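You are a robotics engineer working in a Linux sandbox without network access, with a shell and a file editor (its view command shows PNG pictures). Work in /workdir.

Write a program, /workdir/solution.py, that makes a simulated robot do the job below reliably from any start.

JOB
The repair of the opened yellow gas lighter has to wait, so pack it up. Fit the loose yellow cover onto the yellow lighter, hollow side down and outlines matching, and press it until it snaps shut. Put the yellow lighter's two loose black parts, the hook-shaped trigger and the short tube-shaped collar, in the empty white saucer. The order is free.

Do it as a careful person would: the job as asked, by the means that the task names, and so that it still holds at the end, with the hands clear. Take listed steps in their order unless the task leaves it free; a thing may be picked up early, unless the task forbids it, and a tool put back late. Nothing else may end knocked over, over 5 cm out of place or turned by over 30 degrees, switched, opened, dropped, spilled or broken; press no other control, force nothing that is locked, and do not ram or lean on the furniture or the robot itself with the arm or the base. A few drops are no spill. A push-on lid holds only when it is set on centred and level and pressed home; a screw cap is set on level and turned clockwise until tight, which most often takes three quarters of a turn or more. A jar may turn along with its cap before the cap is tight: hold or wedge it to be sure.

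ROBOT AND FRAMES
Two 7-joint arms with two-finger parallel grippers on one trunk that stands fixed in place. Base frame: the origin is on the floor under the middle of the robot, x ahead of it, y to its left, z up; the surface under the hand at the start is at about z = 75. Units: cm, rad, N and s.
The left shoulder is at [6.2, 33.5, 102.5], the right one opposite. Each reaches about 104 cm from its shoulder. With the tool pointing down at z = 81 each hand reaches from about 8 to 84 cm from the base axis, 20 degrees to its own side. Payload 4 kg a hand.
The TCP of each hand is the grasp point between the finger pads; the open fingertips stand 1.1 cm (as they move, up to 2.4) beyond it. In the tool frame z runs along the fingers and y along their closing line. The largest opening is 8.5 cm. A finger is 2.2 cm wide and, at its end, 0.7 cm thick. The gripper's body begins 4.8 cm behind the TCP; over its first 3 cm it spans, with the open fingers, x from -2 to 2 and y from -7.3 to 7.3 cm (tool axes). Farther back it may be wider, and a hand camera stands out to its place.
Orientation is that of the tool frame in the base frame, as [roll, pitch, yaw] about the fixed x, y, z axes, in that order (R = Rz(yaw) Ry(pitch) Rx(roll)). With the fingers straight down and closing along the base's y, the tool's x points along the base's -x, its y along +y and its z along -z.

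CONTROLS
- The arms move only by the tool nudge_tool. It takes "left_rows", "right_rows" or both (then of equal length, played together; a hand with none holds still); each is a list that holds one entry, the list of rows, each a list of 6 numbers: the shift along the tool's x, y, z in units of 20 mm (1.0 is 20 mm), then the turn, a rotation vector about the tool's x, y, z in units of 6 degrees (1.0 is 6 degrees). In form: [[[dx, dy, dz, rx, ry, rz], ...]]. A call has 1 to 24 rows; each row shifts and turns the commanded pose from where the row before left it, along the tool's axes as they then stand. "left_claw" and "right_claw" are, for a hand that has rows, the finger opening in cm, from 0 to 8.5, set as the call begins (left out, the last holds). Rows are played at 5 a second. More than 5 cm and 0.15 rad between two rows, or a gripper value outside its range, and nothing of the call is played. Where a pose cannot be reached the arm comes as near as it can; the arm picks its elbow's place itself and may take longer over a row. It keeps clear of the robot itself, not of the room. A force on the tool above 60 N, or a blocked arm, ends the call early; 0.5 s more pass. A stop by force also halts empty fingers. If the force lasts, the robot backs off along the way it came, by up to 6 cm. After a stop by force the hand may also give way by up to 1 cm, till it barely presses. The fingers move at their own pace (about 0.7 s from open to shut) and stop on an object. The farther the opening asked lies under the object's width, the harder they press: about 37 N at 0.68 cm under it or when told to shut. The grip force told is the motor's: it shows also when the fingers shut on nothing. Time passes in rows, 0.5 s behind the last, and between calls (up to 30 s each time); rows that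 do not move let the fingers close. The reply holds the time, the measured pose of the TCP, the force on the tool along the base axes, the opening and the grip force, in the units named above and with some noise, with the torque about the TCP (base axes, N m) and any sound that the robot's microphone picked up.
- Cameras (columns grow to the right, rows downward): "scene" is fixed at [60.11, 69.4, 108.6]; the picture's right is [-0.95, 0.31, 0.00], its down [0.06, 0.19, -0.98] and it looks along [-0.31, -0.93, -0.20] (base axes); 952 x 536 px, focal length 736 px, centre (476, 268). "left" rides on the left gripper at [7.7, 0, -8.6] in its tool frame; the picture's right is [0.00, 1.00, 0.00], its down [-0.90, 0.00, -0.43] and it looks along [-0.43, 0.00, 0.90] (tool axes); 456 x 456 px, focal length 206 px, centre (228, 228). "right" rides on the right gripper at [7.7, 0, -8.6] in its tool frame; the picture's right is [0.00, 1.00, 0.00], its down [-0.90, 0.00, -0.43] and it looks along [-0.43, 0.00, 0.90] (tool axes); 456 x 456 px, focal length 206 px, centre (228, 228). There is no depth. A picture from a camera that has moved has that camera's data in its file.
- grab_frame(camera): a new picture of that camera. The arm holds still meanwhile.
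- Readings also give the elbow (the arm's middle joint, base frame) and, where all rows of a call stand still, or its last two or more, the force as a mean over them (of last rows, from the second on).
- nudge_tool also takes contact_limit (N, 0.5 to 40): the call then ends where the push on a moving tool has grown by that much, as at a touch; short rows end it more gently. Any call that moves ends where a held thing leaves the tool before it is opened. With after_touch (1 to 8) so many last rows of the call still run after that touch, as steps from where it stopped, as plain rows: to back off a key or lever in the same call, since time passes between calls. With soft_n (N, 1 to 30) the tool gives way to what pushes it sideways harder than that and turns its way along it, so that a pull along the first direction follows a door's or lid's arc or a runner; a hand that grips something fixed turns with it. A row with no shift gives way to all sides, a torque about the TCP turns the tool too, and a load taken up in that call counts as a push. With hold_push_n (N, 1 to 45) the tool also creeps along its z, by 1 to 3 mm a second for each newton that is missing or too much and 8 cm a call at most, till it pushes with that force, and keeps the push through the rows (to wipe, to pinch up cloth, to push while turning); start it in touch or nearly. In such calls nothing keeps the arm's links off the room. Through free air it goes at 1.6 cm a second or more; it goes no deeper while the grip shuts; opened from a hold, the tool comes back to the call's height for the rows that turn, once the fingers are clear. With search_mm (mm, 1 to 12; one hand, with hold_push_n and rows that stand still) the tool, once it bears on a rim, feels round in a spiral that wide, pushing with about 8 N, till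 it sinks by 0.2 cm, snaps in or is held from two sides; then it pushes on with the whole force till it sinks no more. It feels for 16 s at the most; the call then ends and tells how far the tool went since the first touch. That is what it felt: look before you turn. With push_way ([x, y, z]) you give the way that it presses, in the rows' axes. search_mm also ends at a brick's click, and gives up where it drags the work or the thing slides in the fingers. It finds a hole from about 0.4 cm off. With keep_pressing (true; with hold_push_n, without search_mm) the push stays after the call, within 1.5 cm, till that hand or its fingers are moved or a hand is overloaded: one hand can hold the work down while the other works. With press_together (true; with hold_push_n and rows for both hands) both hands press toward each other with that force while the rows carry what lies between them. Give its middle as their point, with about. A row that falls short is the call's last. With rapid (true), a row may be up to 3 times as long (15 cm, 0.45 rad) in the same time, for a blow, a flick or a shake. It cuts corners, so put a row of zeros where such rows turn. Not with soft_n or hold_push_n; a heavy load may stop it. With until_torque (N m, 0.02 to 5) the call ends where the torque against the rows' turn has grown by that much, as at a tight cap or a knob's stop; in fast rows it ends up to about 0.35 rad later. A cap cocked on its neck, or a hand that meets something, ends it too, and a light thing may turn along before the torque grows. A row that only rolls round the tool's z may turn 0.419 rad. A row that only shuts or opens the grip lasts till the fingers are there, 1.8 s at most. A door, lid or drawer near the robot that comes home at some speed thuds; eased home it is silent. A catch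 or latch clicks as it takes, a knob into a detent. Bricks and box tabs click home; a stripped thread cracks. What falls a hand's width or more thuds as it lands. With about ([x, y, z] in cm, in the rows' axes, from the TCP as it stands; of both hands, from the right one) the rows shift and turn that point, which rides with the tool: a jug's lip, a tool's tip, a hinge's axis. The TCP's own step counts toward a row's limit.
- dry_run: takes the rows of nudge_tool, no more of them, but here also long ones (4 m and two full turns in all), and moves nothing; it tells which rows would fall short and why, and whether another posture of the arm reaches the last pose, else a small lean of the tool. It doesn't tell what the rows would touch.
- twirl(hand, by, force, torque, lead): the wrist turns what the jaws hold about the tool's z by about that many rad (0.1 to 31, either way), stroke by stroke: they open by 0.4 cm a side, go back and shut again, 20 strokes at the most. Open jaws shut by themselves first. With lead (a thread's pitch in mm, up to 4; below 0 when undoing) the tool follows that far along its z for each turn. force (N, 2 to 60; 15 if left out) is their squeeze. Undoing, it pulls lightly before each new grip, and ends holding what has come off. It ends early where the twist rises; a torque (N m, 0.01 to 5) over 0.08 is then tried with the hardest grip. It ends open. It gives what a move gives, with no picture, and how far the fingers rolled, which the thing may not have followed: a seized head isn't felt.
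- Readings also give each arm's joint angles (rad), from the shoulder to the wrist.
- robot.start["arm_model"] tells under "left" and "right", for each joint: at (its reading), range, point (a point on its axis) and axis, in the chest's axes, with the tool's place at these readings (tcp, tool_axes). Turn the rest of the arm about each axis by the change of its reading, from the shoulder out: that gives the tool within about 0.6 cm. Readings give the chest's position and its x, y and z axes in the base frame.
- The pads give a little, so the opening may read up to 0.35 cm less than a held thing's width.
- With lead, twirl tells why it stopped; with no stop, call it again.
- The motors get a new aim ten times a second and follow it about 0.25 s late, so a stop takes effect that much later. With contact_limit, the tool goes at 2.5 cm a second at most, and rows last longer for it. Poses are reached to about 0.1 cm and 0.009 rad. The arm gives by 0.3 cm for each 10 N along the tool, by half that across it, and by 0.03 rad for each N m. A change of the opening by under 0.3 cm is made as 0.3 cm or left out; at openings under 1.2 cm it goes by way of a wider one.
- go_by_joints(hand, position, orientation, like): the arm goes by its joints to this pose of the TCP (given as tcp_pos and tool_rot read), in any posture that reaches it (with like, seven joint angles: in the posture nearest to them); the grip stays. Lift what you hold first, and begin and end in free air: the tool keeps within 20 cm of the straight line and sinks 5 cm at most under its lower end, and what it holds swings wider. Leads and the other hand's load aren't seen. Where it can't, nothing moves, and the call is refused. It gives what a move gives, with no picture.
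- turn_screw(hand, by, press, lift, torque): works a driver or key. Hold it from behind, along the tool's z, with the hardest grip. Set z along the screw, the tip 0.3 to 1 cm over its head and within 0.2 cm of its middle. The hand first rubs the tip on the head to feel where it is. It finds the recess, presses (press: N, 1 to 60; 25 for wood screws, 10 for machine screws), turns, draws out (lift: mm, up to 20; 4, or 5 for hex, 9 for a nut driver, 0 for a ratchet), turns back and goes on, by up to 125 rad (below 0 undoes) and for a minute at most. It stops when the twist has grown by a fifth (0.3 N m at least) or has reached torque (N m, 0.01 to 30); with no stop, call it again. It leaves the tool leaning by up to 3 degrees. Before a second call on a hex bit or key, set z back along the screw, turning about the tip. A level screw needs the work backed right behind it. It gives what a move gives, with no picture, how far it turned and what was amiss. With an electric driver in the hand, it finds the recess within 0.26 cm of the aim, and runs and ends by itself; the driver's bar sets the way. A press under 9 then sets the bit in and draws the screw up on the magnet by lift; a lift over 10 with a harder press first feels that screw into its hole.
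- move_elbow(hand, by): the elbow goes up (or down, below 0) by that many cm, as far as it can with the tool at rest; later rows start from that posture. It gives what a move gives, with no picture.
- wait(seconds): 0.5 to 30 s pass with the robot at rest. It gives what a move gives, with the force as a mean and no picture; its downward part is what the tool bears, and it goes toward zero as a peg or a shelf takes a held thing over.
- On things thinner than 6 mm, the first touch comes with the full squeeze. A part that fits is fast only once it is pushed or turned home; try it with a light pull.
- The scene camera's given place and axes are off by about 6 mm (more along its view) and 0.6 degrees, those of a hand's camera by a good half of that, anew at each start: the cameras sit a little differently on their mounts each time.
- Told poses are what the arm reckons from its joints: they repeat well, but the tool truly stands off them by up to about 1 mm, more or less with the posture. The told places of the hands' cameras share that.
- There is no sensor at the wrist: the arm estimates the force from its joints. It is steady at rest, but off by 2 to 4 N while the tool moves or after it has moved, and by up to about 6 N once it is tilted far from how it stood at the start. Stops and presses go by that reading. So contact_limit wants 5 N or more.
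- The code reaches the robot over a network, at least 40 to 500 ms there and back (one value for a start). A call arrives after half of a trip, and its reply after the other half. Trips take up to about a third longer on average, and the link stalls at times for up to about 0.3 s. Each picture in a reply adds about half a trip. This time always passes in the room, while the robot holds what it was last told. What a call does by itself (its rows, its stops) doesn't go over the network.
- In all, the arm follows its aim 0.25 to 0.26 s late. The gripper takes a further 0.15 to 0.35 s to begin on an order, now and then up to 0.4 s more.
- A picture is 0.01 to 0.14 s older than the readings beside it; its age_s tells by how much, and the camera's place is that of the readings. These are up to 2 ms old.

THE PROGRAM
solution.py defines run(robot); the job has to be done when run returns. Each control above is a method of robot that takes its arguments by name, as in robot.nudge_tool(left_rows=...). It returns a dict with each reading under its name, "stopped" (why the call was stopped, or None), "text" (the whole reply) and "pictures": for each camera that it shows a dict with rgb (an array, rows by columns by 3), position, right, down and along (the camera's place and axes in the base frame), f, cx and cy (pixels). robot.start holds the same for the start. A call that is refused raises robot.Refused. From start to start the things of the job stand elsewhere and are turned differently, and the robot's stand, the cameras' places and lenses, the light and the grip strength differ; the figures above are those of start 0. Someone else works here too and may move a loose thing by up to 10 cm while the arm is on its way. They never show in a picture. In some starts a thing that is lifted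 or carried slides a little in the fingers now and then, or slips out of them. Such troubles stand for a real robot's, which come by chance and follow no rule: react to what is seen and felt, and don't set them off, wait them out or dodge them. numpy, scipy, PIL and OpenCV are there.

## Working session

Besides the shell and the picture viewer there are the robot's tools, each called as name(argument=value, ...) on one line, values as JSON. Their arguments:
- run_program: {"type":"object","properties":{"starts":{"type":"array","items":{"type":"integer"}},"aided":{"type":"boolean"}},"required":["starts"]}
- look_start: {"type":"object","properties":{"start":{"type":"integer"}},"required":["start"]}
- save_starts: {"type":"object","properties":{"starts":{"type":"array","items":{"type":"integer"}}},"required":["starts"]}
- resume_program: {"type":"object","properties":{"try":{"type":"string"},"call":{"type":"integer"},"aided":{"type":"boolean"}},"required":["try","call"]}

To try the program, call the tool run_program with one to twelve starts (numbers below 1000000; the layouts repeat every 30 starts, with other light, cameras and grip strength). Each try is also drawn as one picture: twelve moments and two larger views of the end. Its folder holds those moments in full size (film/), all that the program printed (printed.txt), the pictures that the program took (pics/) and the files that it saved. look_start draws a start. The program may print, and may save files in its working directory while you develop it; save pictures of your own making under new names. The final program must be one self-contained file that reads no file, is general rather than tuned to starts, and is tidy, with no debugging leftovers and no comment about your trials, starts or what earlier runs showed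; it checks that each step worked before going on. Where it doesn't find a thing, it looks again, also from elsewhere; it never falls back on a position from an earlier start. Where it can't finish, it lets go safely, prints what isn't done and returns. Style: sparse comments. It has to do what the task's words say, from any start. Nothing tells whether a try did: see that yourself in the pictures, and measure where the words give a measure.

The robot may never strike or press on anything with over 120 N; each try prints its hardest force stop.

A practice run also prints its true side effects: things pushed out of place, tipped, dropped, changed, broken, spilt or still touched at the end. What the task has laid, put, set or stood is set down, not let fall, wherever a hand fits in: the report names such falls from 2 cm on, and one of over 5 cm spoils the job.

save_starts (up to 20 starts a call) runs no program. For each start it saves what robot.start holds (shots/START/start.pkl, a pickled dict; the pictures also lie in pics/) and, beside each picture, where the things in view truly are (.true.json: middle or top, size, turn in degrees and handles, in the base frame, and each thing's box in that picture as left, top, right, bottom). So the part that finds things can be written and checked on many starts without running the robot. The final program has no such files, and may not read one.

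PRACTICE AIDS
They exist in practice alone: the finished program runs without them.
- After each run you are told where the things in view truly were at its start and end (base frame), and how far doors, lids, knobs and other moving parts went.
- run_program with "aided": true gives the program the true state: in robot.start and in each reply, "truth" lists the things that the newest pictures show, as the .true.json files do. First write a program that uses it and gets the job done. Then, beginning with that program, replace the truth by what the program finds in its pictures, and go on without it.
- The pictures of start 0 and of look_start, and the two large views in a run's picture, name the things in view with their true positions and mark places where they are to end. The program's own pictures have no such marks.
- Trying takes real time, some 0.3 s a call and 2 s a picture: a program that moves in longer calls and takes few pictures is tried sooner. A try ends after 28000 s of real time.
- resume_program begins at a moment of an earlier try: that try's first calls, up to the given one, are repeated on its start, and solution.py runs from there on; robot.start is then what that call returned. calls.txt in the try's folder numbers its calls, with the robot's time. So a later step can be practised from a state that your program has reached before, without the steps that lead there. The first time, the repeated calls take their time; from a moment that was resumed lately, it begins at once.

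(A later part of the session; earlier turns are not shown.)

run_program(starts=[0,1,3], aided=true)

```text
start 0: the program ran to its end; ended at 467 s after 227 calls; force stops 0; side effects: none; picture: runs/015_start0/film.png
truly, at the start (base frame, cm): gas lighter middle [38.1, -4.5, 75.7], turned 0.0 degrees; lighter trigger middle [35.8, -18.5, 75.4], turned -128.0 degrees; parts saucer middle [38.7, -46.5, 76.0], turned -93.0 degrees; lighter collar middle [69.0, -16.6, 75.9], turned -174.0 degrees; ignition wire middle [35.5, -4.2, 76.1]; yellow lighter igniter button middle [32.7, -3.9, 75.9], slid to -0.0 (shut 0.0, open 0.4); gas hose middle [34.8, -4.5, 75.6]; lighter cover middle [37.5, 8.7, 75.5], turned -90.0 degrees; can cap middle [75.0, -58.0, 91.1], turned 110.0 degrees; nozzle insulator middle [58.7, -10.5, 75.4], turned -62.0 degrees; candle snuffer middle [53.6, -66.6, 76.6], turned -78.0 degrees; lace mat middle [65.0, -5.0, 75.0], its own corners [[52.6, 12.3, 75.0], [52.6, -22.3, 75.0], [77.4, -22.3, 75.0], [77.4, 12.3, 75.0]], 100% lying open; butane can middle [75.0, -58.0, 82.8], turned 110.0 degrees; tape roll middle [62.2, 19.5, 76.3], turned -70.0 degrees; small screwdriver middle [62.5, -15.7, 75.8], turned 51.0 degrees; sponge middle [63.0, -71.0, 76.6]
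truly, at the end (base frame, cm): gas lighter middle [37.8, -4.4, 75.7], turned -1.0 degrees; lighter trigger middle [35.8, -18.5, 75.4], turned -128.0 degrees; parts saucer middle [38.7, -46.5, 76.0], turned -93.0 degrees; lighter collar middle [69.0, -16.6, 75.9], turned -174.0 degrees; lighter cover middle [32.1, -4.4, 76.4], turned 0.0 degrees; ignition wire middle [35.1, -4.1, 75.9]; gas hose middle [34.4, -4.4, 75.6]; nozzle insulator middle [58.7, -10.5, 75.4], turned -62.0 degrees; small screwdriver middle [62.5, -15.7, 75.8], turned 51.0 degrees; lace mat middle [65.0, -5.0, 75.0], its own corners [[52.6, 12.3, 75.0], [52.6, -22.3, 75.0], [77.4, -22.3, 75.0], [77.4, 12.3, 75.0]], 100% lying open; candle snuffer middle [53.6, -66.6, 76.6], turned -78.0 degrees
truly, parts that move: yellow lighter igniter button slides from 0 (shut) to 4 (open) mm: -0 at the start, -0 to -0 on the way, -0 at the end; tweezer arm turns from 0 (shut) to 4 (open) degrees: -0 at the start, -0 to -0 on the way, -0 at the end; yellow lighter flame lever turns from -14 (shut) to 14 (open) degrees: 0 at the start, 0 to 0 on the way, 0 at the end; yellow lighter gas lever slides from 0 (shut) to 4 (open) mm: -0 at the start, -0 to -0 on the way, -0 at the end
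True

start 1: the program ran to its end; ended at 184 s after 108 calls; force stops 1, the hardest at 60 N; side effects: lighter cover tipped; lighter was pushed out of place; picture: runs/015_start1/film.png
truly, at the start (base frame, cm): gas lighter middle [43.1, 0.5, 75.7], turned 0.0 degrees; lighter trigger middle [36.4, -16.8, 75.4], turned 41.0 degrees; parts saucer middle [39.4, -34.7, 76.0], turned 80.0 degrees; lighter collar middle [74.0, -11.6, 75.9], turned -174.0 degrees; yellow lighter gas lever middle [36.6, 0.1, 76.1], slid to -0.0 (shut 0.0, open 0.4); yellow lighter igniter button middle [37.7, 1.1, 75.9], slid to -0.0 (shut 0.0, open 0.4); ignition wire middle [40.5, 0.8, 76.1]; yellow lighter flame lever middle [35.7, -1.2, 75.9], turned to 0.0 degrees (shut -14.0, open 14.0); gas hose middle [39.8, 0.5, 75.6]; lighter cover middle [42.5, 13.7, 75.5], turned -90.0 degrees; small screwdriver middle [67.5, -10.7, 75.8], turned 51.0 degrees; nozzle insulator middle [63.7, -5.5, 75.4], turned -62.0 degrees; can cap middle [80.0, -53.0, 91.1], turned 110.0 degrees; lace mat middle [70.0, 0.0, 75.0], its own corners [[57.6, 17.3, 75.0], [57.6, -17.4, 75.0], [82.4, -17.4, 75.0], [82.4, 17.3, 75.0]], 100% lying open
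truly, at the end (base frame, cm): gas lighter middle [43.3, -6.0, 75.7], turned 0.0 degrees; lighter trigger middle [36.4, -16.8, 75.4], turned 41.0 degrees; parts saucer middle [39.4, -34.7, 76.0], turned 80.0 degrees; lighter collar middle [74.0, -11.6, 75.9], turned -174.0 degrees; lighter cover middle [37.5, 2.3, 75.4], turned 1.0 degrees; yellow lighter igniter button middle [37.9, -5.3, 75.9], slid to -0.0 (shut 0.0, open 0.4); yellow lighter gas lever middle [36.8, -6.3, 76.1], slid to -0.0 (shut 0.0, open 0.4); ignition wire middle [40.7, -5.7, 76.1]; gas hose middle [40.0, -6.0, 75.6]; yellow lighter flame lever middle [35.9, -7.7, 75.9], turned to 0.0 degrees (shut -14.0, open 14.0); nozzle insulator middle [63.7, -5.5, 75.4], turned -62.0 degrees; small screwdriver middle [67.5, -10.7, 75.8], turned 51.0 degrees; lace mat middle [70.0, 0.0, 75.0], its own corners [[57.6, 17.3, 75.0], [57.6, -17.4, 75.0], [82.4, -17.4, 75.0], [82.4, 17.3, 75.0]], 100% lying open; candle snuffer middle [58.6, -61.7, 76.6], turned -78.0 degrees
truly, parts that move: yellow lighter gas lever slides from 0 (shut) to 4 (open) mm: -0 at the start, -0 to -0 on the way, -0 at the end; yellow lighter igniter button slides from 0 (shut) to 4 (open) mm: -0 at the start, -0 to -0 on the way, -0 at the end; yellow lighter flame lever turns from -14 (shut) to 14 (open) degrees: 0 at the start, 0 to 0 on the way, 0 at the end; tweezer arm turns from 0 (shut) to 4 (open) degrees: -0 at the start, -0 to -0 on the way, -0 at the end
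False

start 3: the program ran to its end; ended at 206 s after 123 calls; force stops 0; side effects: lighter tipped; lighter cover tipped; lighter was pushed out of place; picture: runs/015_start3/film.png
truly, at the start (base frame, cm): gas lighter middle [43.1, 15.5, 75.7], turned 0.0 degrees; lighter trigger middle [34.4, 21.7, 75.4], turned 14.0 degrees; parts saucer middle [36.4, -1.2, 76.0], turned 59.0 degrees; lighter collar middle [74.0, 3.4, 75.9], turned -174.0 degrees; lighter cover middle [42.5, 28.7, 75.5], turned -90.0 degrees; tape roll middle [67.2, 39.5, 76.3], turned -70.0 degrees; tweezers middle [60.5, 52.6, 75.4], turned -8.0 degrees; tweezer arm middle [60.0, 53.1, 75.4], turned to -0.0 degrees (shut 0.0, open 4.0); tape strip middle [71.6, 45.4, 75.3], turned -82.0 degrees; ignition wire middle [40.5, 15.8, 76.1]; tape strip middle [71.4, 47.2, 75.3], turned -82.0 degrees; tape strip middle [71.1, 49.0, 75.3], turned -82.0 degrees; gas hose middle [39.8, 15.5, 75.6]; yellow lighter igniter button middle [37.7, 16.1, 75.9], slid to -0.0 (shut 0.0, open 0.4); pliers middle [59.8, 61.2, 75.8], turned -22.0 degrees; tape tile middle [73.5, 47.5, 75.1], turned -82.0 degrees
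truly, at the end (base frame, cm): gas lighter middle [42.9, 18.2, 75.8], turned 15.0 degrees; lighter trigger middle [33.9, 23.7, 75.4], turned 49.0 degrees; parts saucer middle [36.4, -1.2, 76.0], turned 59.0 degrees; lighter collar middle [74.0, 3.4, 75.9], turned -174.0 degrees; small screwdriver middle [67.5, 4.3, 75.8], turned 51.0 degrees; nozzle insulator middle [63.7, 9.5, 75.4], turned -61.0 degrees; lighter cover middle [38.0, 12.5, 75.4], turned 17.0 degrees; lace mat middle [70.0, 15.0, 75.0], its own corners [[57.6, 32.3, 75.0], [57.6, -2.4, 75.0], [82.4, -2.4, 75.0], [82.4, 32.3, 75.0]], 100% lying open; case screw middle [76.6, 10.4, 75.2], turned -118.0 degrees; tweezers middle [60.5, 52.6, 75.4], turned -8.0 degrees; tweezer arm middle [60.0, 53.1, 75.4], turned to -0.0 degrees (shut 0.0, open 4.0); pliers middle [59.8, 61.2, 75.8], turned -22.0 degrees; spare slide catch middle [81.0, 17.4, 75.3], turned 16.0 degrees
truly, parts that move: tweezer arm turns from 0 (shut) to 4 (open) degrees: -0 at the start, -0 to -0 on the way, -0 at the end; yellow lighter igniter button slides from 0 (shut) to 4 (open) mm: -0 at the start, -0 to -0 on the way, -0 at the end; yellow lighter gas lever slides from 0 (shut) to 4 (open) mm: -0 at the start, -0 to -0 on the way, -0 at the end; yellow lighter flame lever turns from -14 (shut) to 14 (open) degrees: 0 at the start, 0 to 0 on the way, 0 at the end
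False
```

```bash
cd /workdir; python3 dev/sum.py 015; ls runs | tail -20; cat dev/x2.py
```

```text
0 CL 
   DROP -0.4 0.6 0 PULL CL 
   DROP -0.4 -0.6 0 PULL CL 
   DROP -0.6 1.0 0 PULL CL 
   DROP -0.6 -1.0 0 PULL CL 
   DROP 0.6 0 0 CL 
   DROP -1 1.6 0 PULL CL 
   DROP -1.2 -2 0 PULL CL 
   DROP -0.25 0.4 0 PULL CL 
   DROP -0.25 -0.4 0 p30 SNAP TIPS pics 35
1 CL 
   DROP -0.4 0.6 0 askew askew CL!MISS pics 36
3 CL 
   DROP -0.4 0.6 0 PULL CL 
   DROP -0.4 -0.6 0 askew !short !short CL!MISS pics 35
010_start1
010_start2
010_start3
010_start5
010_start6
010_start7
010_start8
011_start6
012_start6
013_start10
013_start2
013_start5
013_start6
013_start7
013_start9
014_start0
014_start8
015_start0
015_start1
015_start3
_drops = [(-.4, .6, 0), (-.4, -.6, 0), (-.6, 1.0, 0), (-.6, -1.0, 0), (.6, 0, 0), (-1, 1.6, 0), (-1.2, -2, 0), (-.25, .4, 0), (-.25, -.4, 0), (0, 0, 0.05), (0, 0, 0)]
_lc = CoverJob.lower_cover
def _drop(self, held):
    if not _drops: return _lc(self, held)
    x, y, a = _drops.pop(0); _t('DROP', x, y, a)
    arm = self.arm
    arm.go(raised(self.lighter @ pose(x, y, yaw=a) @ np.linalg.inv(held), 1.1 + abs(y) / 6.5), step=1.5)
    arm.set_claw(5.0)
    return False
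CoverJob.lower_cover = _drop
def run(robot):
    body = Body(robot); survey = Survey(body); job = CoverJob(body, survey)
    try:
        for _ in range(2):
            r = job.run(); print(r)
            if r or job.cover is None: break
    finally: _pk.dump(_LOG, open('log.pkl', 'wb'))
```

```bash
cd /workdir; cat dev/motion.py
```

```text
TOOL_AXES = np.diag([1.0, -1.0, -1.0])
WRIST_LENGTH = 31.0
HOVER = TABLE + 7.5
CARRY = TABLE + 5.3
COVER_GRIP = pose(x=0.4, z=2.25)
COVER_WIDTH, COVER_OPENING = 4.2, 5.6
# The two bars beside the cover's finger hole: where they lie and how wide they are.
COVER_BARS = [(pose(2.3, -1.33, yaw=0.08), 1.15), (pose(2.3, 2.07), 0.35)]
LIGHTER_WITH_BARREL = np.float32([(19.5 if x > 7 else x, y) for x, y in SHELL[:, :2]])
# Per grip: where it lies on the part, the part's width there, and how much less it is liked.
PART_GRIPS = {
    'trigger': [(pose(), 2.9, 0.0), (pose(-0.55, 1.0, yaw=np.pi / 2), 1.4, 1.2)],
    'collar': [(pose(), 1.6, 0.0), (pose(yaw=np.pi / 2), 3.2, 1.5)],
}


def tip_reach(opening):
    """How far the fingertips stand beyond the TCP."""
    return np.interp(opening, [1.2, 3, 4, 5, 6, 7, 8.5], [2.42, 2.35, 2.25, 2.1, 1.9, 1.62, 1.07])


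def fingertips(hand, *openings):
    """Points along the edges of both fingertips at these openings."""
    return placed(hand, np.array([(x, side * (opening / 2 + y), -tip_reach(opening)) for opening in openings
                                  for x in (-1.1, 0, 1.1) for y in (0, 0.7) for side in (1, -1)]))


class Arm:
    def __init__(self, body, side):
        self.body, self.side = body, side
        self.sign = 1 if side == 'left' else -1
        self.shoulder = np.array([6.2, 33.5 * self.sign, 102.5])
        self.rest = pose(32, 48 * self.sign, 103)
        self.aim = self.measured()
        self.mount = np.linalg.inv(self.aim) @ View(body.readings['pictures'][side], self.opening).frame
        self.camera_rise = 0.0

    def read(self, name):
        return self.body.readings[f'{self.side}_{name}']

    @property
    def opening(self):
        return self.read('opening')

    def measured(self):
        frame = pose(*self.read('tcp_pos'))
        frame[:3, :3] = Rotation.from_euler('xyz', self.read('tool_rot')).as_matrix() @ TOOL_AXES
        return frame

    def bearing(self, frame):
        dx, dy = frame[:2, 3] - self.shoulder[:2]
        return np.arctan2(dy, dx)

    def twist(self, frame):
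        return wrap(angles(frame)[0] - self.bearing(frame))

    def strain(self, frame):
        """A cost that is small well inside the arm's reach and large near its limits."""
        stretch = np.linalg.norm(frame[:3, 3] + WRIST_LENGTH * frame[:3, 2] - self.shoulder)
        twist = abs(self.twist(frame))
        return (0.3 * max(stretch - 66, 30 - stretch, 0) ** 2 + 20 * max(twist - 2.0, 0) ** 2 + 0.15 * twist)

    def eased(self, frame):
        """The hand pose leaned about its TCP as far as the reach asks for."""
        leans = itertools.product((0, 0.15, -0.15, 0.3, -0.3), (0, 0.15, 0.3, -0.15, -0.3, -0.45))
        return min((frame @ pose(lean=lean) for lean in leans), key=lambda f: self.strain(f) + 3 * tilt(f))

    def rows(self, goal, step):
        (yaw, lean), (goal_yaw, goal_lean) = angles(self.aim), angles(goal)
        shift = goal[:3, 3] - self.aim[:3, 3]
        swing = wrap(goal_yaw - yaw)
        if abs(swing) > 0.05 or np.linalg.norm(shift) > 15:
            # Turn the way round that keeps the last joint off its stop.
            joint = -self.sign * self.read('joint angles')[6]
            twist = joint + wrap(self.twist(self.aim) - joint)
            swing = self.twist(goal) - twist + self.bearing(goal) - self.bearing(self.aim)
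        rotation = np.hypot(swing, np.linalg.norm(goal_lean - lean))
        count = int(max(1, np.ceil(np.linalg.norm(shift) / step), np.ceil(rotation / 0.13)))
        path = [pose(*(self.aim[:3, 3] + t * shift), yaw + t * swing, lean + t * (goal_lean - lean))
                for t in np.linspace(0, 1, count + 1)]
        rows = []
        for before, after in zip(path, path[1:]):
            change = np.linalg.inv(before) @ after
            spin = Rotation.from_matrix(change[:3, :3]).as_rotvec()
            rows.append(np.r_[TOOL_AXES @ change[:3, 3] / 2, TOOL_AXES @ spin / np.radians(6)].tolist())
        return rows

    def play(self, rows, claw=None, **options):
        if claw is not None:
            options[f'{self.side}_claw'] = float(claw)
        for i in range(0, len(rows), 24):
            self.body.nudge(**{f'{self.side}_rows': [rows[i:i + 24]]}, **options)
            if self.body.readings['stopped']:
                self.aim = self.measured()
                return False
        return True

    def go(self, goal, claw=None, step=4.0, **options):
        """Moves in a straight line and tells whether the hand got there."""
        if not self.play(self.rows(goal, step), claw, **options):
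            return False
        arrived = np.linalg.norm(self.measured()[:3, 3] - goal[:3, 3]) < 0.5
        self.aim = goal if arrived else self.measured()
        return arrived

    def travel(self, goal, claw=None, step=4.0):
        """Takes the empty hand somewhere, with the other arm out of the way."""
        for other in self.body.arms:
            if other is not self and distance(other.aim, other.rest) > 1:
                other.park()
        if self.aim[2, 3] < HOVER - 0.5:
            self.go(at_height(self.aim, HOVER))
        return self.go(goal, claw, step)

    def park(self):
        self.go(at_height(self.aim, max(self.aim[2, 3], 92)))
        self.go(self.rest)

    def feel(self, goal, force=5.0, step=0.12):
        """Creeps toward a pose and tells whether something was met on the way."""
        return not self.go(goal, step=step, contact_limit=force) and bool(self.body.readings['stopped'])

    def set_claw(self, opening):
        self.play([[0.0] * 6] * 5, opening)

    def holds(self):
        return self.opening > 0.6 and self.read('finger_force') > 5

    def release(self):
        self.set_claw(min(self.opening + 1.2, 8.5))
        self.go(at_height(self.aim, HOVER))

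    def put_down(self):
        self.feel(at_height(self.aim, TABLE + 1), step=0.2)
        self.release()

    def let_go(self):
        if self.holds():
            self.put_down()
        else:
            self.release()

    def look(self):
        """A new view, which also tells more finely than the readings where the hand stands."""
        picture = self.body.robot.grab_frame(camera=self.side)['pictures'][self.side]
        view = View(picture, self.opening)
        self.aim = view.frame @ np.linalg.inv(self.mount)
        view.position += self.camera_rise * self.aim[:3, 2]
        return view

    def look_down_on(self, frame, height):
        """Looks with the empty hand from a height, with the place in the open part of the picture."""
        above = pose(*frame[:2, 3], TABLE + height, self.bearing(frame))
        self.travel(self.eased(above @ pose(x=-4)), claw=8.5)
        return self.look()


class Body:
    def __init__(self, robot):
        self.robot, self.readings = robot, robot.start
        self.snapped = False
        self.arms = [Arm(self, 'left'), Arm(self, 'right')]

    def nudge(self, **arguments):
        self.readings = self.robot.nudge_tool(**arguments)
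        self.snapped |= 'snap' in str(self.readings.get('heard'))

    def nearest_arm(self, frame):
        return min(self.arms, key=lambda arm: abs(np.linalg.norm(frame[:2, 3] - arm.shoulder[:2]) - 40))


class Survey:
    """Pairs of views from high above the table, taken when needed and from new places each round."""

    STATIONS = [(0, pose(38, 18, 103)), (1, pose(38, -20, 103)), (1, pose(54, -4, 103, lean=(0, -0.3)))]
    CHANGES = [pose(), pose(-3, 9, 2, 0.6), pose(-3, -9, 2, -0.6)]

    def __init__(self, body):
        self.body = body
        self.changes = itertools.cycle(self.CHANGES)
        self.pairs = []

    def forget(self):
        self.pairs = []

    def take(self):
        change = next(self.changes)
        for index, station in self.STATIONS:
            arm = self.body.arms[index]
            pair = []
            for offset in (-4, 4):
                arm.travel(pose(*change[:3, 3]) @ station @ pose(y=offset, yaw=angles(change)[0]), claw=8.5)
                pair.append(arm.look())
            self.pairs.append(pair)

    def sightings(self, detect):
        """Poses on which both views of a pair agree, as they do only for things on the table."""
        for _ in self.CHANGES:
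            if not self.pairs:
                self.take()
            agreed = []
            for first, second in self.pairs:
                centre = first.position[:2] + 15 * first.axes[:2, 2]
                others = detect(second, centre, 32)
                agreed += [(score + other_score, frame) for score, frame in detect(first, centre, 32)
                           for other_score, other in others if distance(frame, other) < 0.8]
            told = []
            for _, frame in sorted(agreed, key=lambda item: -item[0]):
                if all(distance(frame, earlier) > 3 for earlier in told):
                    told.append(frame)
                    yield frame
            self.forget()


class CoverJob:
    def __init__(self, body, survey):
        self.body, self.survey = body, survey
        self.cover = self.lighter = self.home = None
        self.arm = self.flip = None
        self.pressed = False
        self.misses = 0

    @property
    def grip(self):
        return COVER_GRIP @ self.flip

    def run(self):
        """Tells whether the cover has snapped onto the lighter."""
        for _ in range(25):
            if self.lighter is None:
                self.lighter = self.find('lighter')
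            if self.cover is None:
                self.cover = self.find('cover')
            if self.cover is None or self.lighter is None:
                return False
            self.choose_grip()
            if self.sight_cover():
                self.next_step()
            if self.body.snapped:
                return self.check()
            self.survey.forget()
        return False

    def next_step(self):
        cover = self.cover
        in_seat = mismatch(cover, self.lighter) < 0.6 and tilt(cover) < 0.07 and 0.5 < cover[2, 3] - TABLE < 1.4
        blocked = self.clearance(cover @ self.grip, COVER_WIDTH, COVER_OPENING) < -0.2
        if in_seat and not self.pressed:
            self.press_with_fingertips()
        elif blocked or self.misses % 3 == 2:
            self.pull_clear()
        elif self.pick():
            self.fit()

    def find(self, name):
        for guess in self.survey.sightings(lambda view, *area: see_shells(view, name, *area)):
            seen = self.look_closer(self.body.nearest_arm(guess), name, guess)
            if seen is not None:
                return seen
        return None

    def look_closer(self, arm, name, guess):
        lean = 0.1 if name == 'cover' else 0.005
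        return best(see_shells(arm.look_down_on(guess, 16), name, guess[:2, 3], 16, spread=(0.8, lean, lean)))

    def choose_grip(self):
        def effort(option):
            arm, flip = option
            return (arm is not self.arm) + sum(arm.strain(f @ COVER_GRIP @ flip) for f in (self.cover, self.lighter))

        self.arm, self.flip = min(itertools.product(self.body.arms, (pose(), pose(yaw=np.pi))), key=effort)

    def over_lighter(self, points):
        local = placed(np.linalg.inv(self.lighter), points)[:, :2].tolist()
        return np.array([cv2.pointPolygonTest(LIGHTER_WITH_BARREL, point, True) > -0.3 for point in local])

    def clearance(self, hand, *openings):
        """How far the fingertips would stay above the table and the lighter."""
        tips = fingertips(hand, *openings)
        return (tips[:, 2] - TABLE - SHELL_DEPTH * self.over_lighter(tips)).min()

    def sight_cover(self):
        """Follows the cover until it is seen from right above its grip."""
        for _ in range(4):
            self.arm.travel(levelled(self.cover @ self.grip, HOVER), claw=8.5)
            view = self.arm.look()
            seen = best(see_shells(view, 'cover', self.cover[:2, 3], 12, spread=(0.8, 0.1, 0.1)))
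            if seen is None:
                seen = see_cover_askew(view, self.lighter)
                self.pressed |= seen is not None
            if seen is not None and mismatch(seen, self.cover) < 1.5:
                self.take_sighting(seen)
                return True
            self.cover = self.look_closer(self.arm, 'cover', self.cover) if seen is None else seen
            if self.cover is None:
                break
        return False

    def take_sighting(self, cover):
        """A level cover away from the lighter lies on the table, which tells the camera's true height."""
        apart = not self.over_lighter(placed(cover, SHELL[:, :3])).any()
        rise = self.arm.camera_rise + TABLE - cover[2, 3]
        if apart and tilt(cover) < 0.05 and abs(rise) < 1.2:
            self.arm.camera_rise = rise
        if tilt(cover) < 0.06 and abs(rise - self.arm.camera_rise) < 0.35:
            cover = levelled(cover, TABLE)
        self.cover = cover
        if self.home is None:
            self.home = levelled(cover, TABLE)

    def pick(self):
        arm, goal = self.arm, self.cover @ self.grip
        arm.go(raised(goal, 1.6), claw=COVER_OPENING)
        # The tips come down as the fingers close, so the hand backs off by as much from a touch.
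        travel = tip_reach(COVER_WIDTH) - tip_reach(COVER_OPENING)
        on_table = self.cover[2, 3] == TABLE
        if arm.feel(raised(goal, -1.2 if on_table else -0.1)):
            arm.go(at_height(goal, arm.aim[2, 3] + travel))
        if arm.aim[2, 3] < goal[2, 3] + 0.35:
            arm.set_claw(0)
            if arm.holds() and abs(arm.opening - COVER_WIDTH) < 0.5:
                self.pressed, self.misses = False, 0
                return True
        self.misses += 1
        arm.go(arm.aim, claw=COVER_OPENING)
        arm.release()
        return False

    def pull_clear(self):
        """Where the fingers can't get round the cover, takes it back to its place by one of its bars."""
        options = []
        for bar, width in COVER_BARS:
            pinch = pose(z=tip_reach(width)) @ self.flip
            hand = levelled(self.cover @ bar, (self.cover @ bar)[2, 3]) @ pinch
            outward = abs((np.linalg.inv(self.lighter) @ hand)[1, 3])
            room = min(self.clearance(hand, width, width + 1.1), 0) + 0.05 * outward
            options.append((room, hand, bar @ pinch, width))
        _, hand, grip, width = max(options, key=lambda option: option[0])
        arm = self.arm
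        arm.go(raised(hand, 2.0), claw=width + 1.1)
        if arm.feel(raised(hand, -0.15)):
            arm.go(at_height(hand, arm.aim[2, 3] + 0.08))
        arm.set_claw(0)
        if arm.go(at_height(arm.aim, CARRY), step=1) and arm.go(at_height(self.home @ grip, CARRY), step=3):
            arm.put_down()
        else:
            arm.release()
        self.cover = levelled(arm.aim @ np.linalg.inv(grip), TABLE)
        self.misses += 1

    def fit(self):
        arm = self.arm
        for _ in range(4):
            arm.go(at_height(arm.aim, CARRY), step=1)
            held = self.sight_both() if arm.holds() else None
            if held is None:
                break
            if self.lower_cover(held):
                arm.feel(raised(arm.aim, -1.5), force=22, step=0.1)
                arm.release()
                self.cover = self.lighter
                return
        if arm.holds() and arm.go(at_height(arm.aim, CARRY), step=1):
            arm.go(at_height(self.home @ self.grip, CARRY), step=3)
        self.cover = levelled(arm.aim @ np.linalg.inv(self.grip), TABLE)
        arm.let_go()

    def held_cover(self, view):
        """Where the cover sits in the hand, or None if it isn't seen to sit well."""
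        expected, spread = self.arm.aim @ np.linalg.inv(self.grip), (0.3, 0.006, 0.03)
        guesses = [expected] + [seen for _, seen in see_shells(view, 'cover', expected[:2, 3], 2, expected[2, 3])]
        starts = [expected @ levelled(np.linalg.inv(expected) @ guess, 0) for guess in guesses]
        cover, share = max((fit_shell(view, 'cover', start, spread) for start in starts), key=lambda fit: fit[1])
        held = np.linalg.inv(self.arm.aim) @ cover
        return held if share > 0.38 and tilt(held) < 0.1 and mismatch(cover, expected) < 1.2 else None

    def sight_both(self):
        """Holds the cover beside the lighter and measures both in one picture."""
        arm = self.arm
        for _ in range(5):
            above = levelled(self.lighter @ self.grip, CARRY)
            for side in sorted((above @ pose(-4, y) for y in (-6.5, 6.5)), key=lambda f: distance(f, arm.aim)):
                arm.go(side, step=3)
                if not arm.holds():
                    return None
                view = arm.look()
                held = self.held_cover(view)
                if held is None or not arm.holds():
                    return None
                seen = best(see_shells(view, 'lighter', self.lighter[:2, 3], 12, spread=(0.07, 0.005, 0.005)))
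                if seen is not None:
                    break
            else:
                self.lighter = None
                return None
            moved, self.lighter = mismatch(seen, self.lighter), seen
            if moved < 1.0:
                return held
        return None

    def lower_cover(self, held):
        """Lowers the cover until it touches and tells whether it lies in its seat."""
        arm, seat = self.arm, self.lighter @ np.linalg.inv(held)
        if not (arm.go(raised(seat, 1.1), step=1.5) and arm.holds()):
            return False
        view = arm.look()
        cover, share = fit_shell(view, 'cover', arm.aim @ held, (0.1, 0.006, 0.02))
        if share < 0.28 or mismatch(cover, arm.aim @ held) > 0.15:
            return False
        arm.go(raised(seat, 0.7))
        touched = arm.feel(raised(seat, -0.5), step=0.08)
        return touched and arm.holds() and -0.2 < arm.aim[2, 3] - seat[2, 3] < 0.5

    def press_with_fingertips(self):
        self.pressed = True
        spot = levelled(self.cover @ pose(-0.8, -0.4) @ self.flip, HOVER)
        self.arm.go(spot, claw=0)
        self.arm.go(at_height(spot, TABLE + 5.2))
        for force in (30, 40):
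            if not self.body.snapped:
                self.arm.feel(at_height(spot, TABLE + 2), force, step=0.15)
        self.arm.go(spot)

    def check(self):
        """After the snap the cover has to lie on the lighter, with none of the works showing."""
        place = self.lighter[:2, 3], 12, self.lighter[2, 3]
        for height in (10, 16):
            view = self.arm.look_down_on(self.lighter, height)
            if see_shells(view, 'cover', *place) and not see_shells(view, 'lighter', *place):
                return True
        return False


class PartsJob:
    def __init__(self, body, survey):
        self.body, self.survey = body, survey
        self.saucer = None
        self.last_places = {name: [] for name in PART_SHAPES}
        self.misses = {name: [0] * len(grips) for name, grips in PART_GRIPS.items()}

    def run(self):
        """Returns the names of the parts that aren't in the saucer."""
        tries = dict.fromkeys(PART_SHAPES, 8)
        arm = None
        while True:
            stowed = self.inspect_saucer(arm)
            missing = [name for name in PART_SHAPES if name not in (stowed or ())]
            name = next((name for name in missing if tries[name] > 0), None)
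            if stowed is None or name is None:
                return missing
            tries[name] -= 1
            sighted = self.find(name)
            if sighted is None:
                tries[name] = 0
                continue
            arm = sighted[0]
            if self.pick(name, *sighted):
                self.lay_in_saucer(arm)
            self.last_places[name] = [levelled(arm.aim, TABLE)]
            self.survey.forget()

    def inspect_saucer(self, arm):
        known = [] if self.saucer is None else [self.saucer]
        for guess in itertools.chain(known, self.survey.sightings(see_saucers)):
            for _ in range(2):
                view = (arm or self.body.nearest_arm(guess)).look_down_on(guess, 16)
                saucer = best(see_saucers(view, guess[:2, 3], 12, 0.65))
                if saucer is None:
                    break
                if distance(saucer, guess) < 3:
                    self.saucer = saucer
                    return parts_in_saucer(view, saucer)
                guess = saucer
        return None

    def over_saucer(self, arm, z):
        above = pose(*self.saucer[:2, 3], z, arm.bearing(self.saucer))
        return arm.eased(above)

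    def choose_grip(self, name, part, plan=None):
        """The arm, hand pose and opening for the grip that is easiest to reach and has most room."""
        options = []
        for index, (spot, width, dislike) in enumerate(PART_GRIPS[name]):
            grip = levelled(part @ spot, TABLE + 0.5)
            opening = width + 1.7
            cost = dislike + 0.8 * self.misses[name][index]
            if plan is not None:
                room = (width / 2 + 0.5, opening / 2 + 0.9)
                fingers = plan.box(grip, (-1.3, 1.3), room) | plan.box(grip, (-1.3, 1.3), (-room[1], -room[0]))
                cost += 8 * np.maximum.reduce([plan.yellow, plan.dark, 0.5 * plan.white])[fingers].mean()
            for arm, half_turn, roll, pitch in itertools.product(
                    self.body.arms, (0, np.pi), (0, 0.12, -0.12), (0, 0.15, 0.3, -0.15, -0.3, -0.45, -0.6)):
                hand = grip @ pose(yaw=half_turn) @ pose(lean=(roll, pitch)) @ pose(x=-0.9 * pitch, z=1.9)
                reach = np.linalg.norm(self.saucer[:2, 3] - arm.shoulder[:2])
                effort = (arm.strain(hand) + 2 * abs(pitch) + 6 * abs(roll) + 0.15 * max(reach - 62, 0)
                          + 0.01 * min(distance(hand, arm.aim), 30) + 0.05 * abs(arm.twist(hand) - arm.twist(arm.aim)))
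                options.append((cost + effort, arm, hand, opening, index))
        return min(options, key=lambda option: option[0])[1:]

    def outside_saucer(self, frames):
        return (frame for frame in frames if distance(frame, self.saucer) > SAUCER_RADIUS - 1)

    def look_at(self, name, part, arm, hand):
        """Looks for a part from right above its grip and, failing that, from higher up."""
        arm.travel(at_height(hand, HOVER), claw=8.5)
        frames, plan = confirm_parts(arm.look(), name, part[:2, 3])
        if not list(self.outside_saucer(frames)):
            frames, plan = confirm_parts(arm.look_down_on(part, 15), name, part[:2, 3])
        return next(self.outside_saucer(frames), None), plan

    def find(self, name):
        """Follows sightings of a part until a close look shows it where it was expected."""
        sightings = self.survey.sightings(lambda view, *area: see_parts(view, name, *area))
        for part in self.outside_saucer(itertools.chain(self.last_places[name], sightings)):
            grip = self.choose_grip(name, part)
            for _ in range(4):
                arm, hand = grip[:2]
                seen, plan = self.look_at(name, part, arm, hand)
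                if seen is None:
                    break
                grip = self.choose_grip(name, seen, plan)
                if grip[0] is arm and distance(seen, part) < 1.5:
                    return grip
                part = seen
        return None

    def pick(self, name, arm, hand, opening, index):
        landing = raised(hand, TABLE - fingertips(hand, opening)[:, 2].min())
        arm.go(at_height(landing, HOVER), claw=opening)
        arm.go(raised(landing, 2.0))
        if arm.feel(raised(landing, -0.8), step=0.14) and arm.aim[2, 3] < landing[2, 3] + 0.45:
            arm.go(at_height(landing, arm.aim[2, 3] + 0.1 + tip_reach(opening - 1.7) - tip_reach(opening)))
            arm.set_claw(0)
            if arm.holds() and arm.go(raised(arm.aim, 3.4), step=1) and arm.holds():
                return True
        self.misses[name][index] += 1
        arm.release()
        return False

    def lay_in_saucer(self, arm):
        z = arm.aim[2, 3]
        shifts = iter([(-8, 0), (0, 9), (0, -9), (8, 0)])
        shift = (0, 0)
        for _ in range(8):
            hand = self.over_saucer(arm, z)
            camera = (hand @ arm.mount)[:2, 3] - hand[:2, 3]
            arm.go(pose(*(shift - 0.8 * camera)) @ hand, step=3)
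            if not arm.holds():
                break
            view = arm.look()
            saucer = best(see_saucers(view, self.saucer[:2, 3], 12, 0.45))
            if saucer is None:
                shift = next(shifts, None)
                if shift is None:
                    break
                continue
            moved, self.saucer, shift = distance(saucer, self.saucer), saucer, (0, 0)
            if moved < 2:
                arm.go(self.free_spot(arm, view, z), step=2)
                break
        arm.let_go()

    def free_spot(self, arm, view, z):
        """A hand pose near the saucer's middle that keeps part and fingers off what lies there."""
        plan = Plan(view, TABLE + 1.0, 0.15, self.saucer[:2, 3], 9)
        taken = plan.dark * plan.seen * plan.within(self.saucer, 5.5)
        centred = self.over_saucer(arm, z)
        centred = pose(*(1.9 * centred[:2, 2])) @ centred
        half = arm.opening / 2 + 1.3
        options = []
        for x, y in itertools.product(np.arange(-2, 2.1, 0.5), np.arange(-3, 3.1, 0.5)):
            level = pose(*self.saucer[:2, 3], 0, angles(centred)[0]) @ pose(x, y)
            overlap = taken[plan.box(level, (-2.3, 2.3), (-half, half))].sum() * plan.cell ** 2
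            cost = 2 * overlap + abs(np.hypot(x, y) - 1.5) + 0.5 * abs(x)
            options.append((cost, pose(*(level[:2, 3] - self.saucer[:2, 3])) @ centred))
        return min(options, key=lambda option: option[0])[1]


def run(robot):
    body = Body(robot)
    survey = Survey(body)
    closed, missing = False, list(PART_SHAPES)
    try:
        closed = CoverJob(body, survey).run()
        missing = PartsJob(body, survey).run()
    except robot.Refused as refusal:
        print(f'The robot refused a move: {refusal}')
    for arm in body.arms:
        if arm.holds():
            arm.put_down()
        arm.park()
    if not closed:
        print("Not done: the cover isn't snapped onto the lighter.")
    for name in missing:
        print(f"Not done: the {name} isn't in the saucer.")
```

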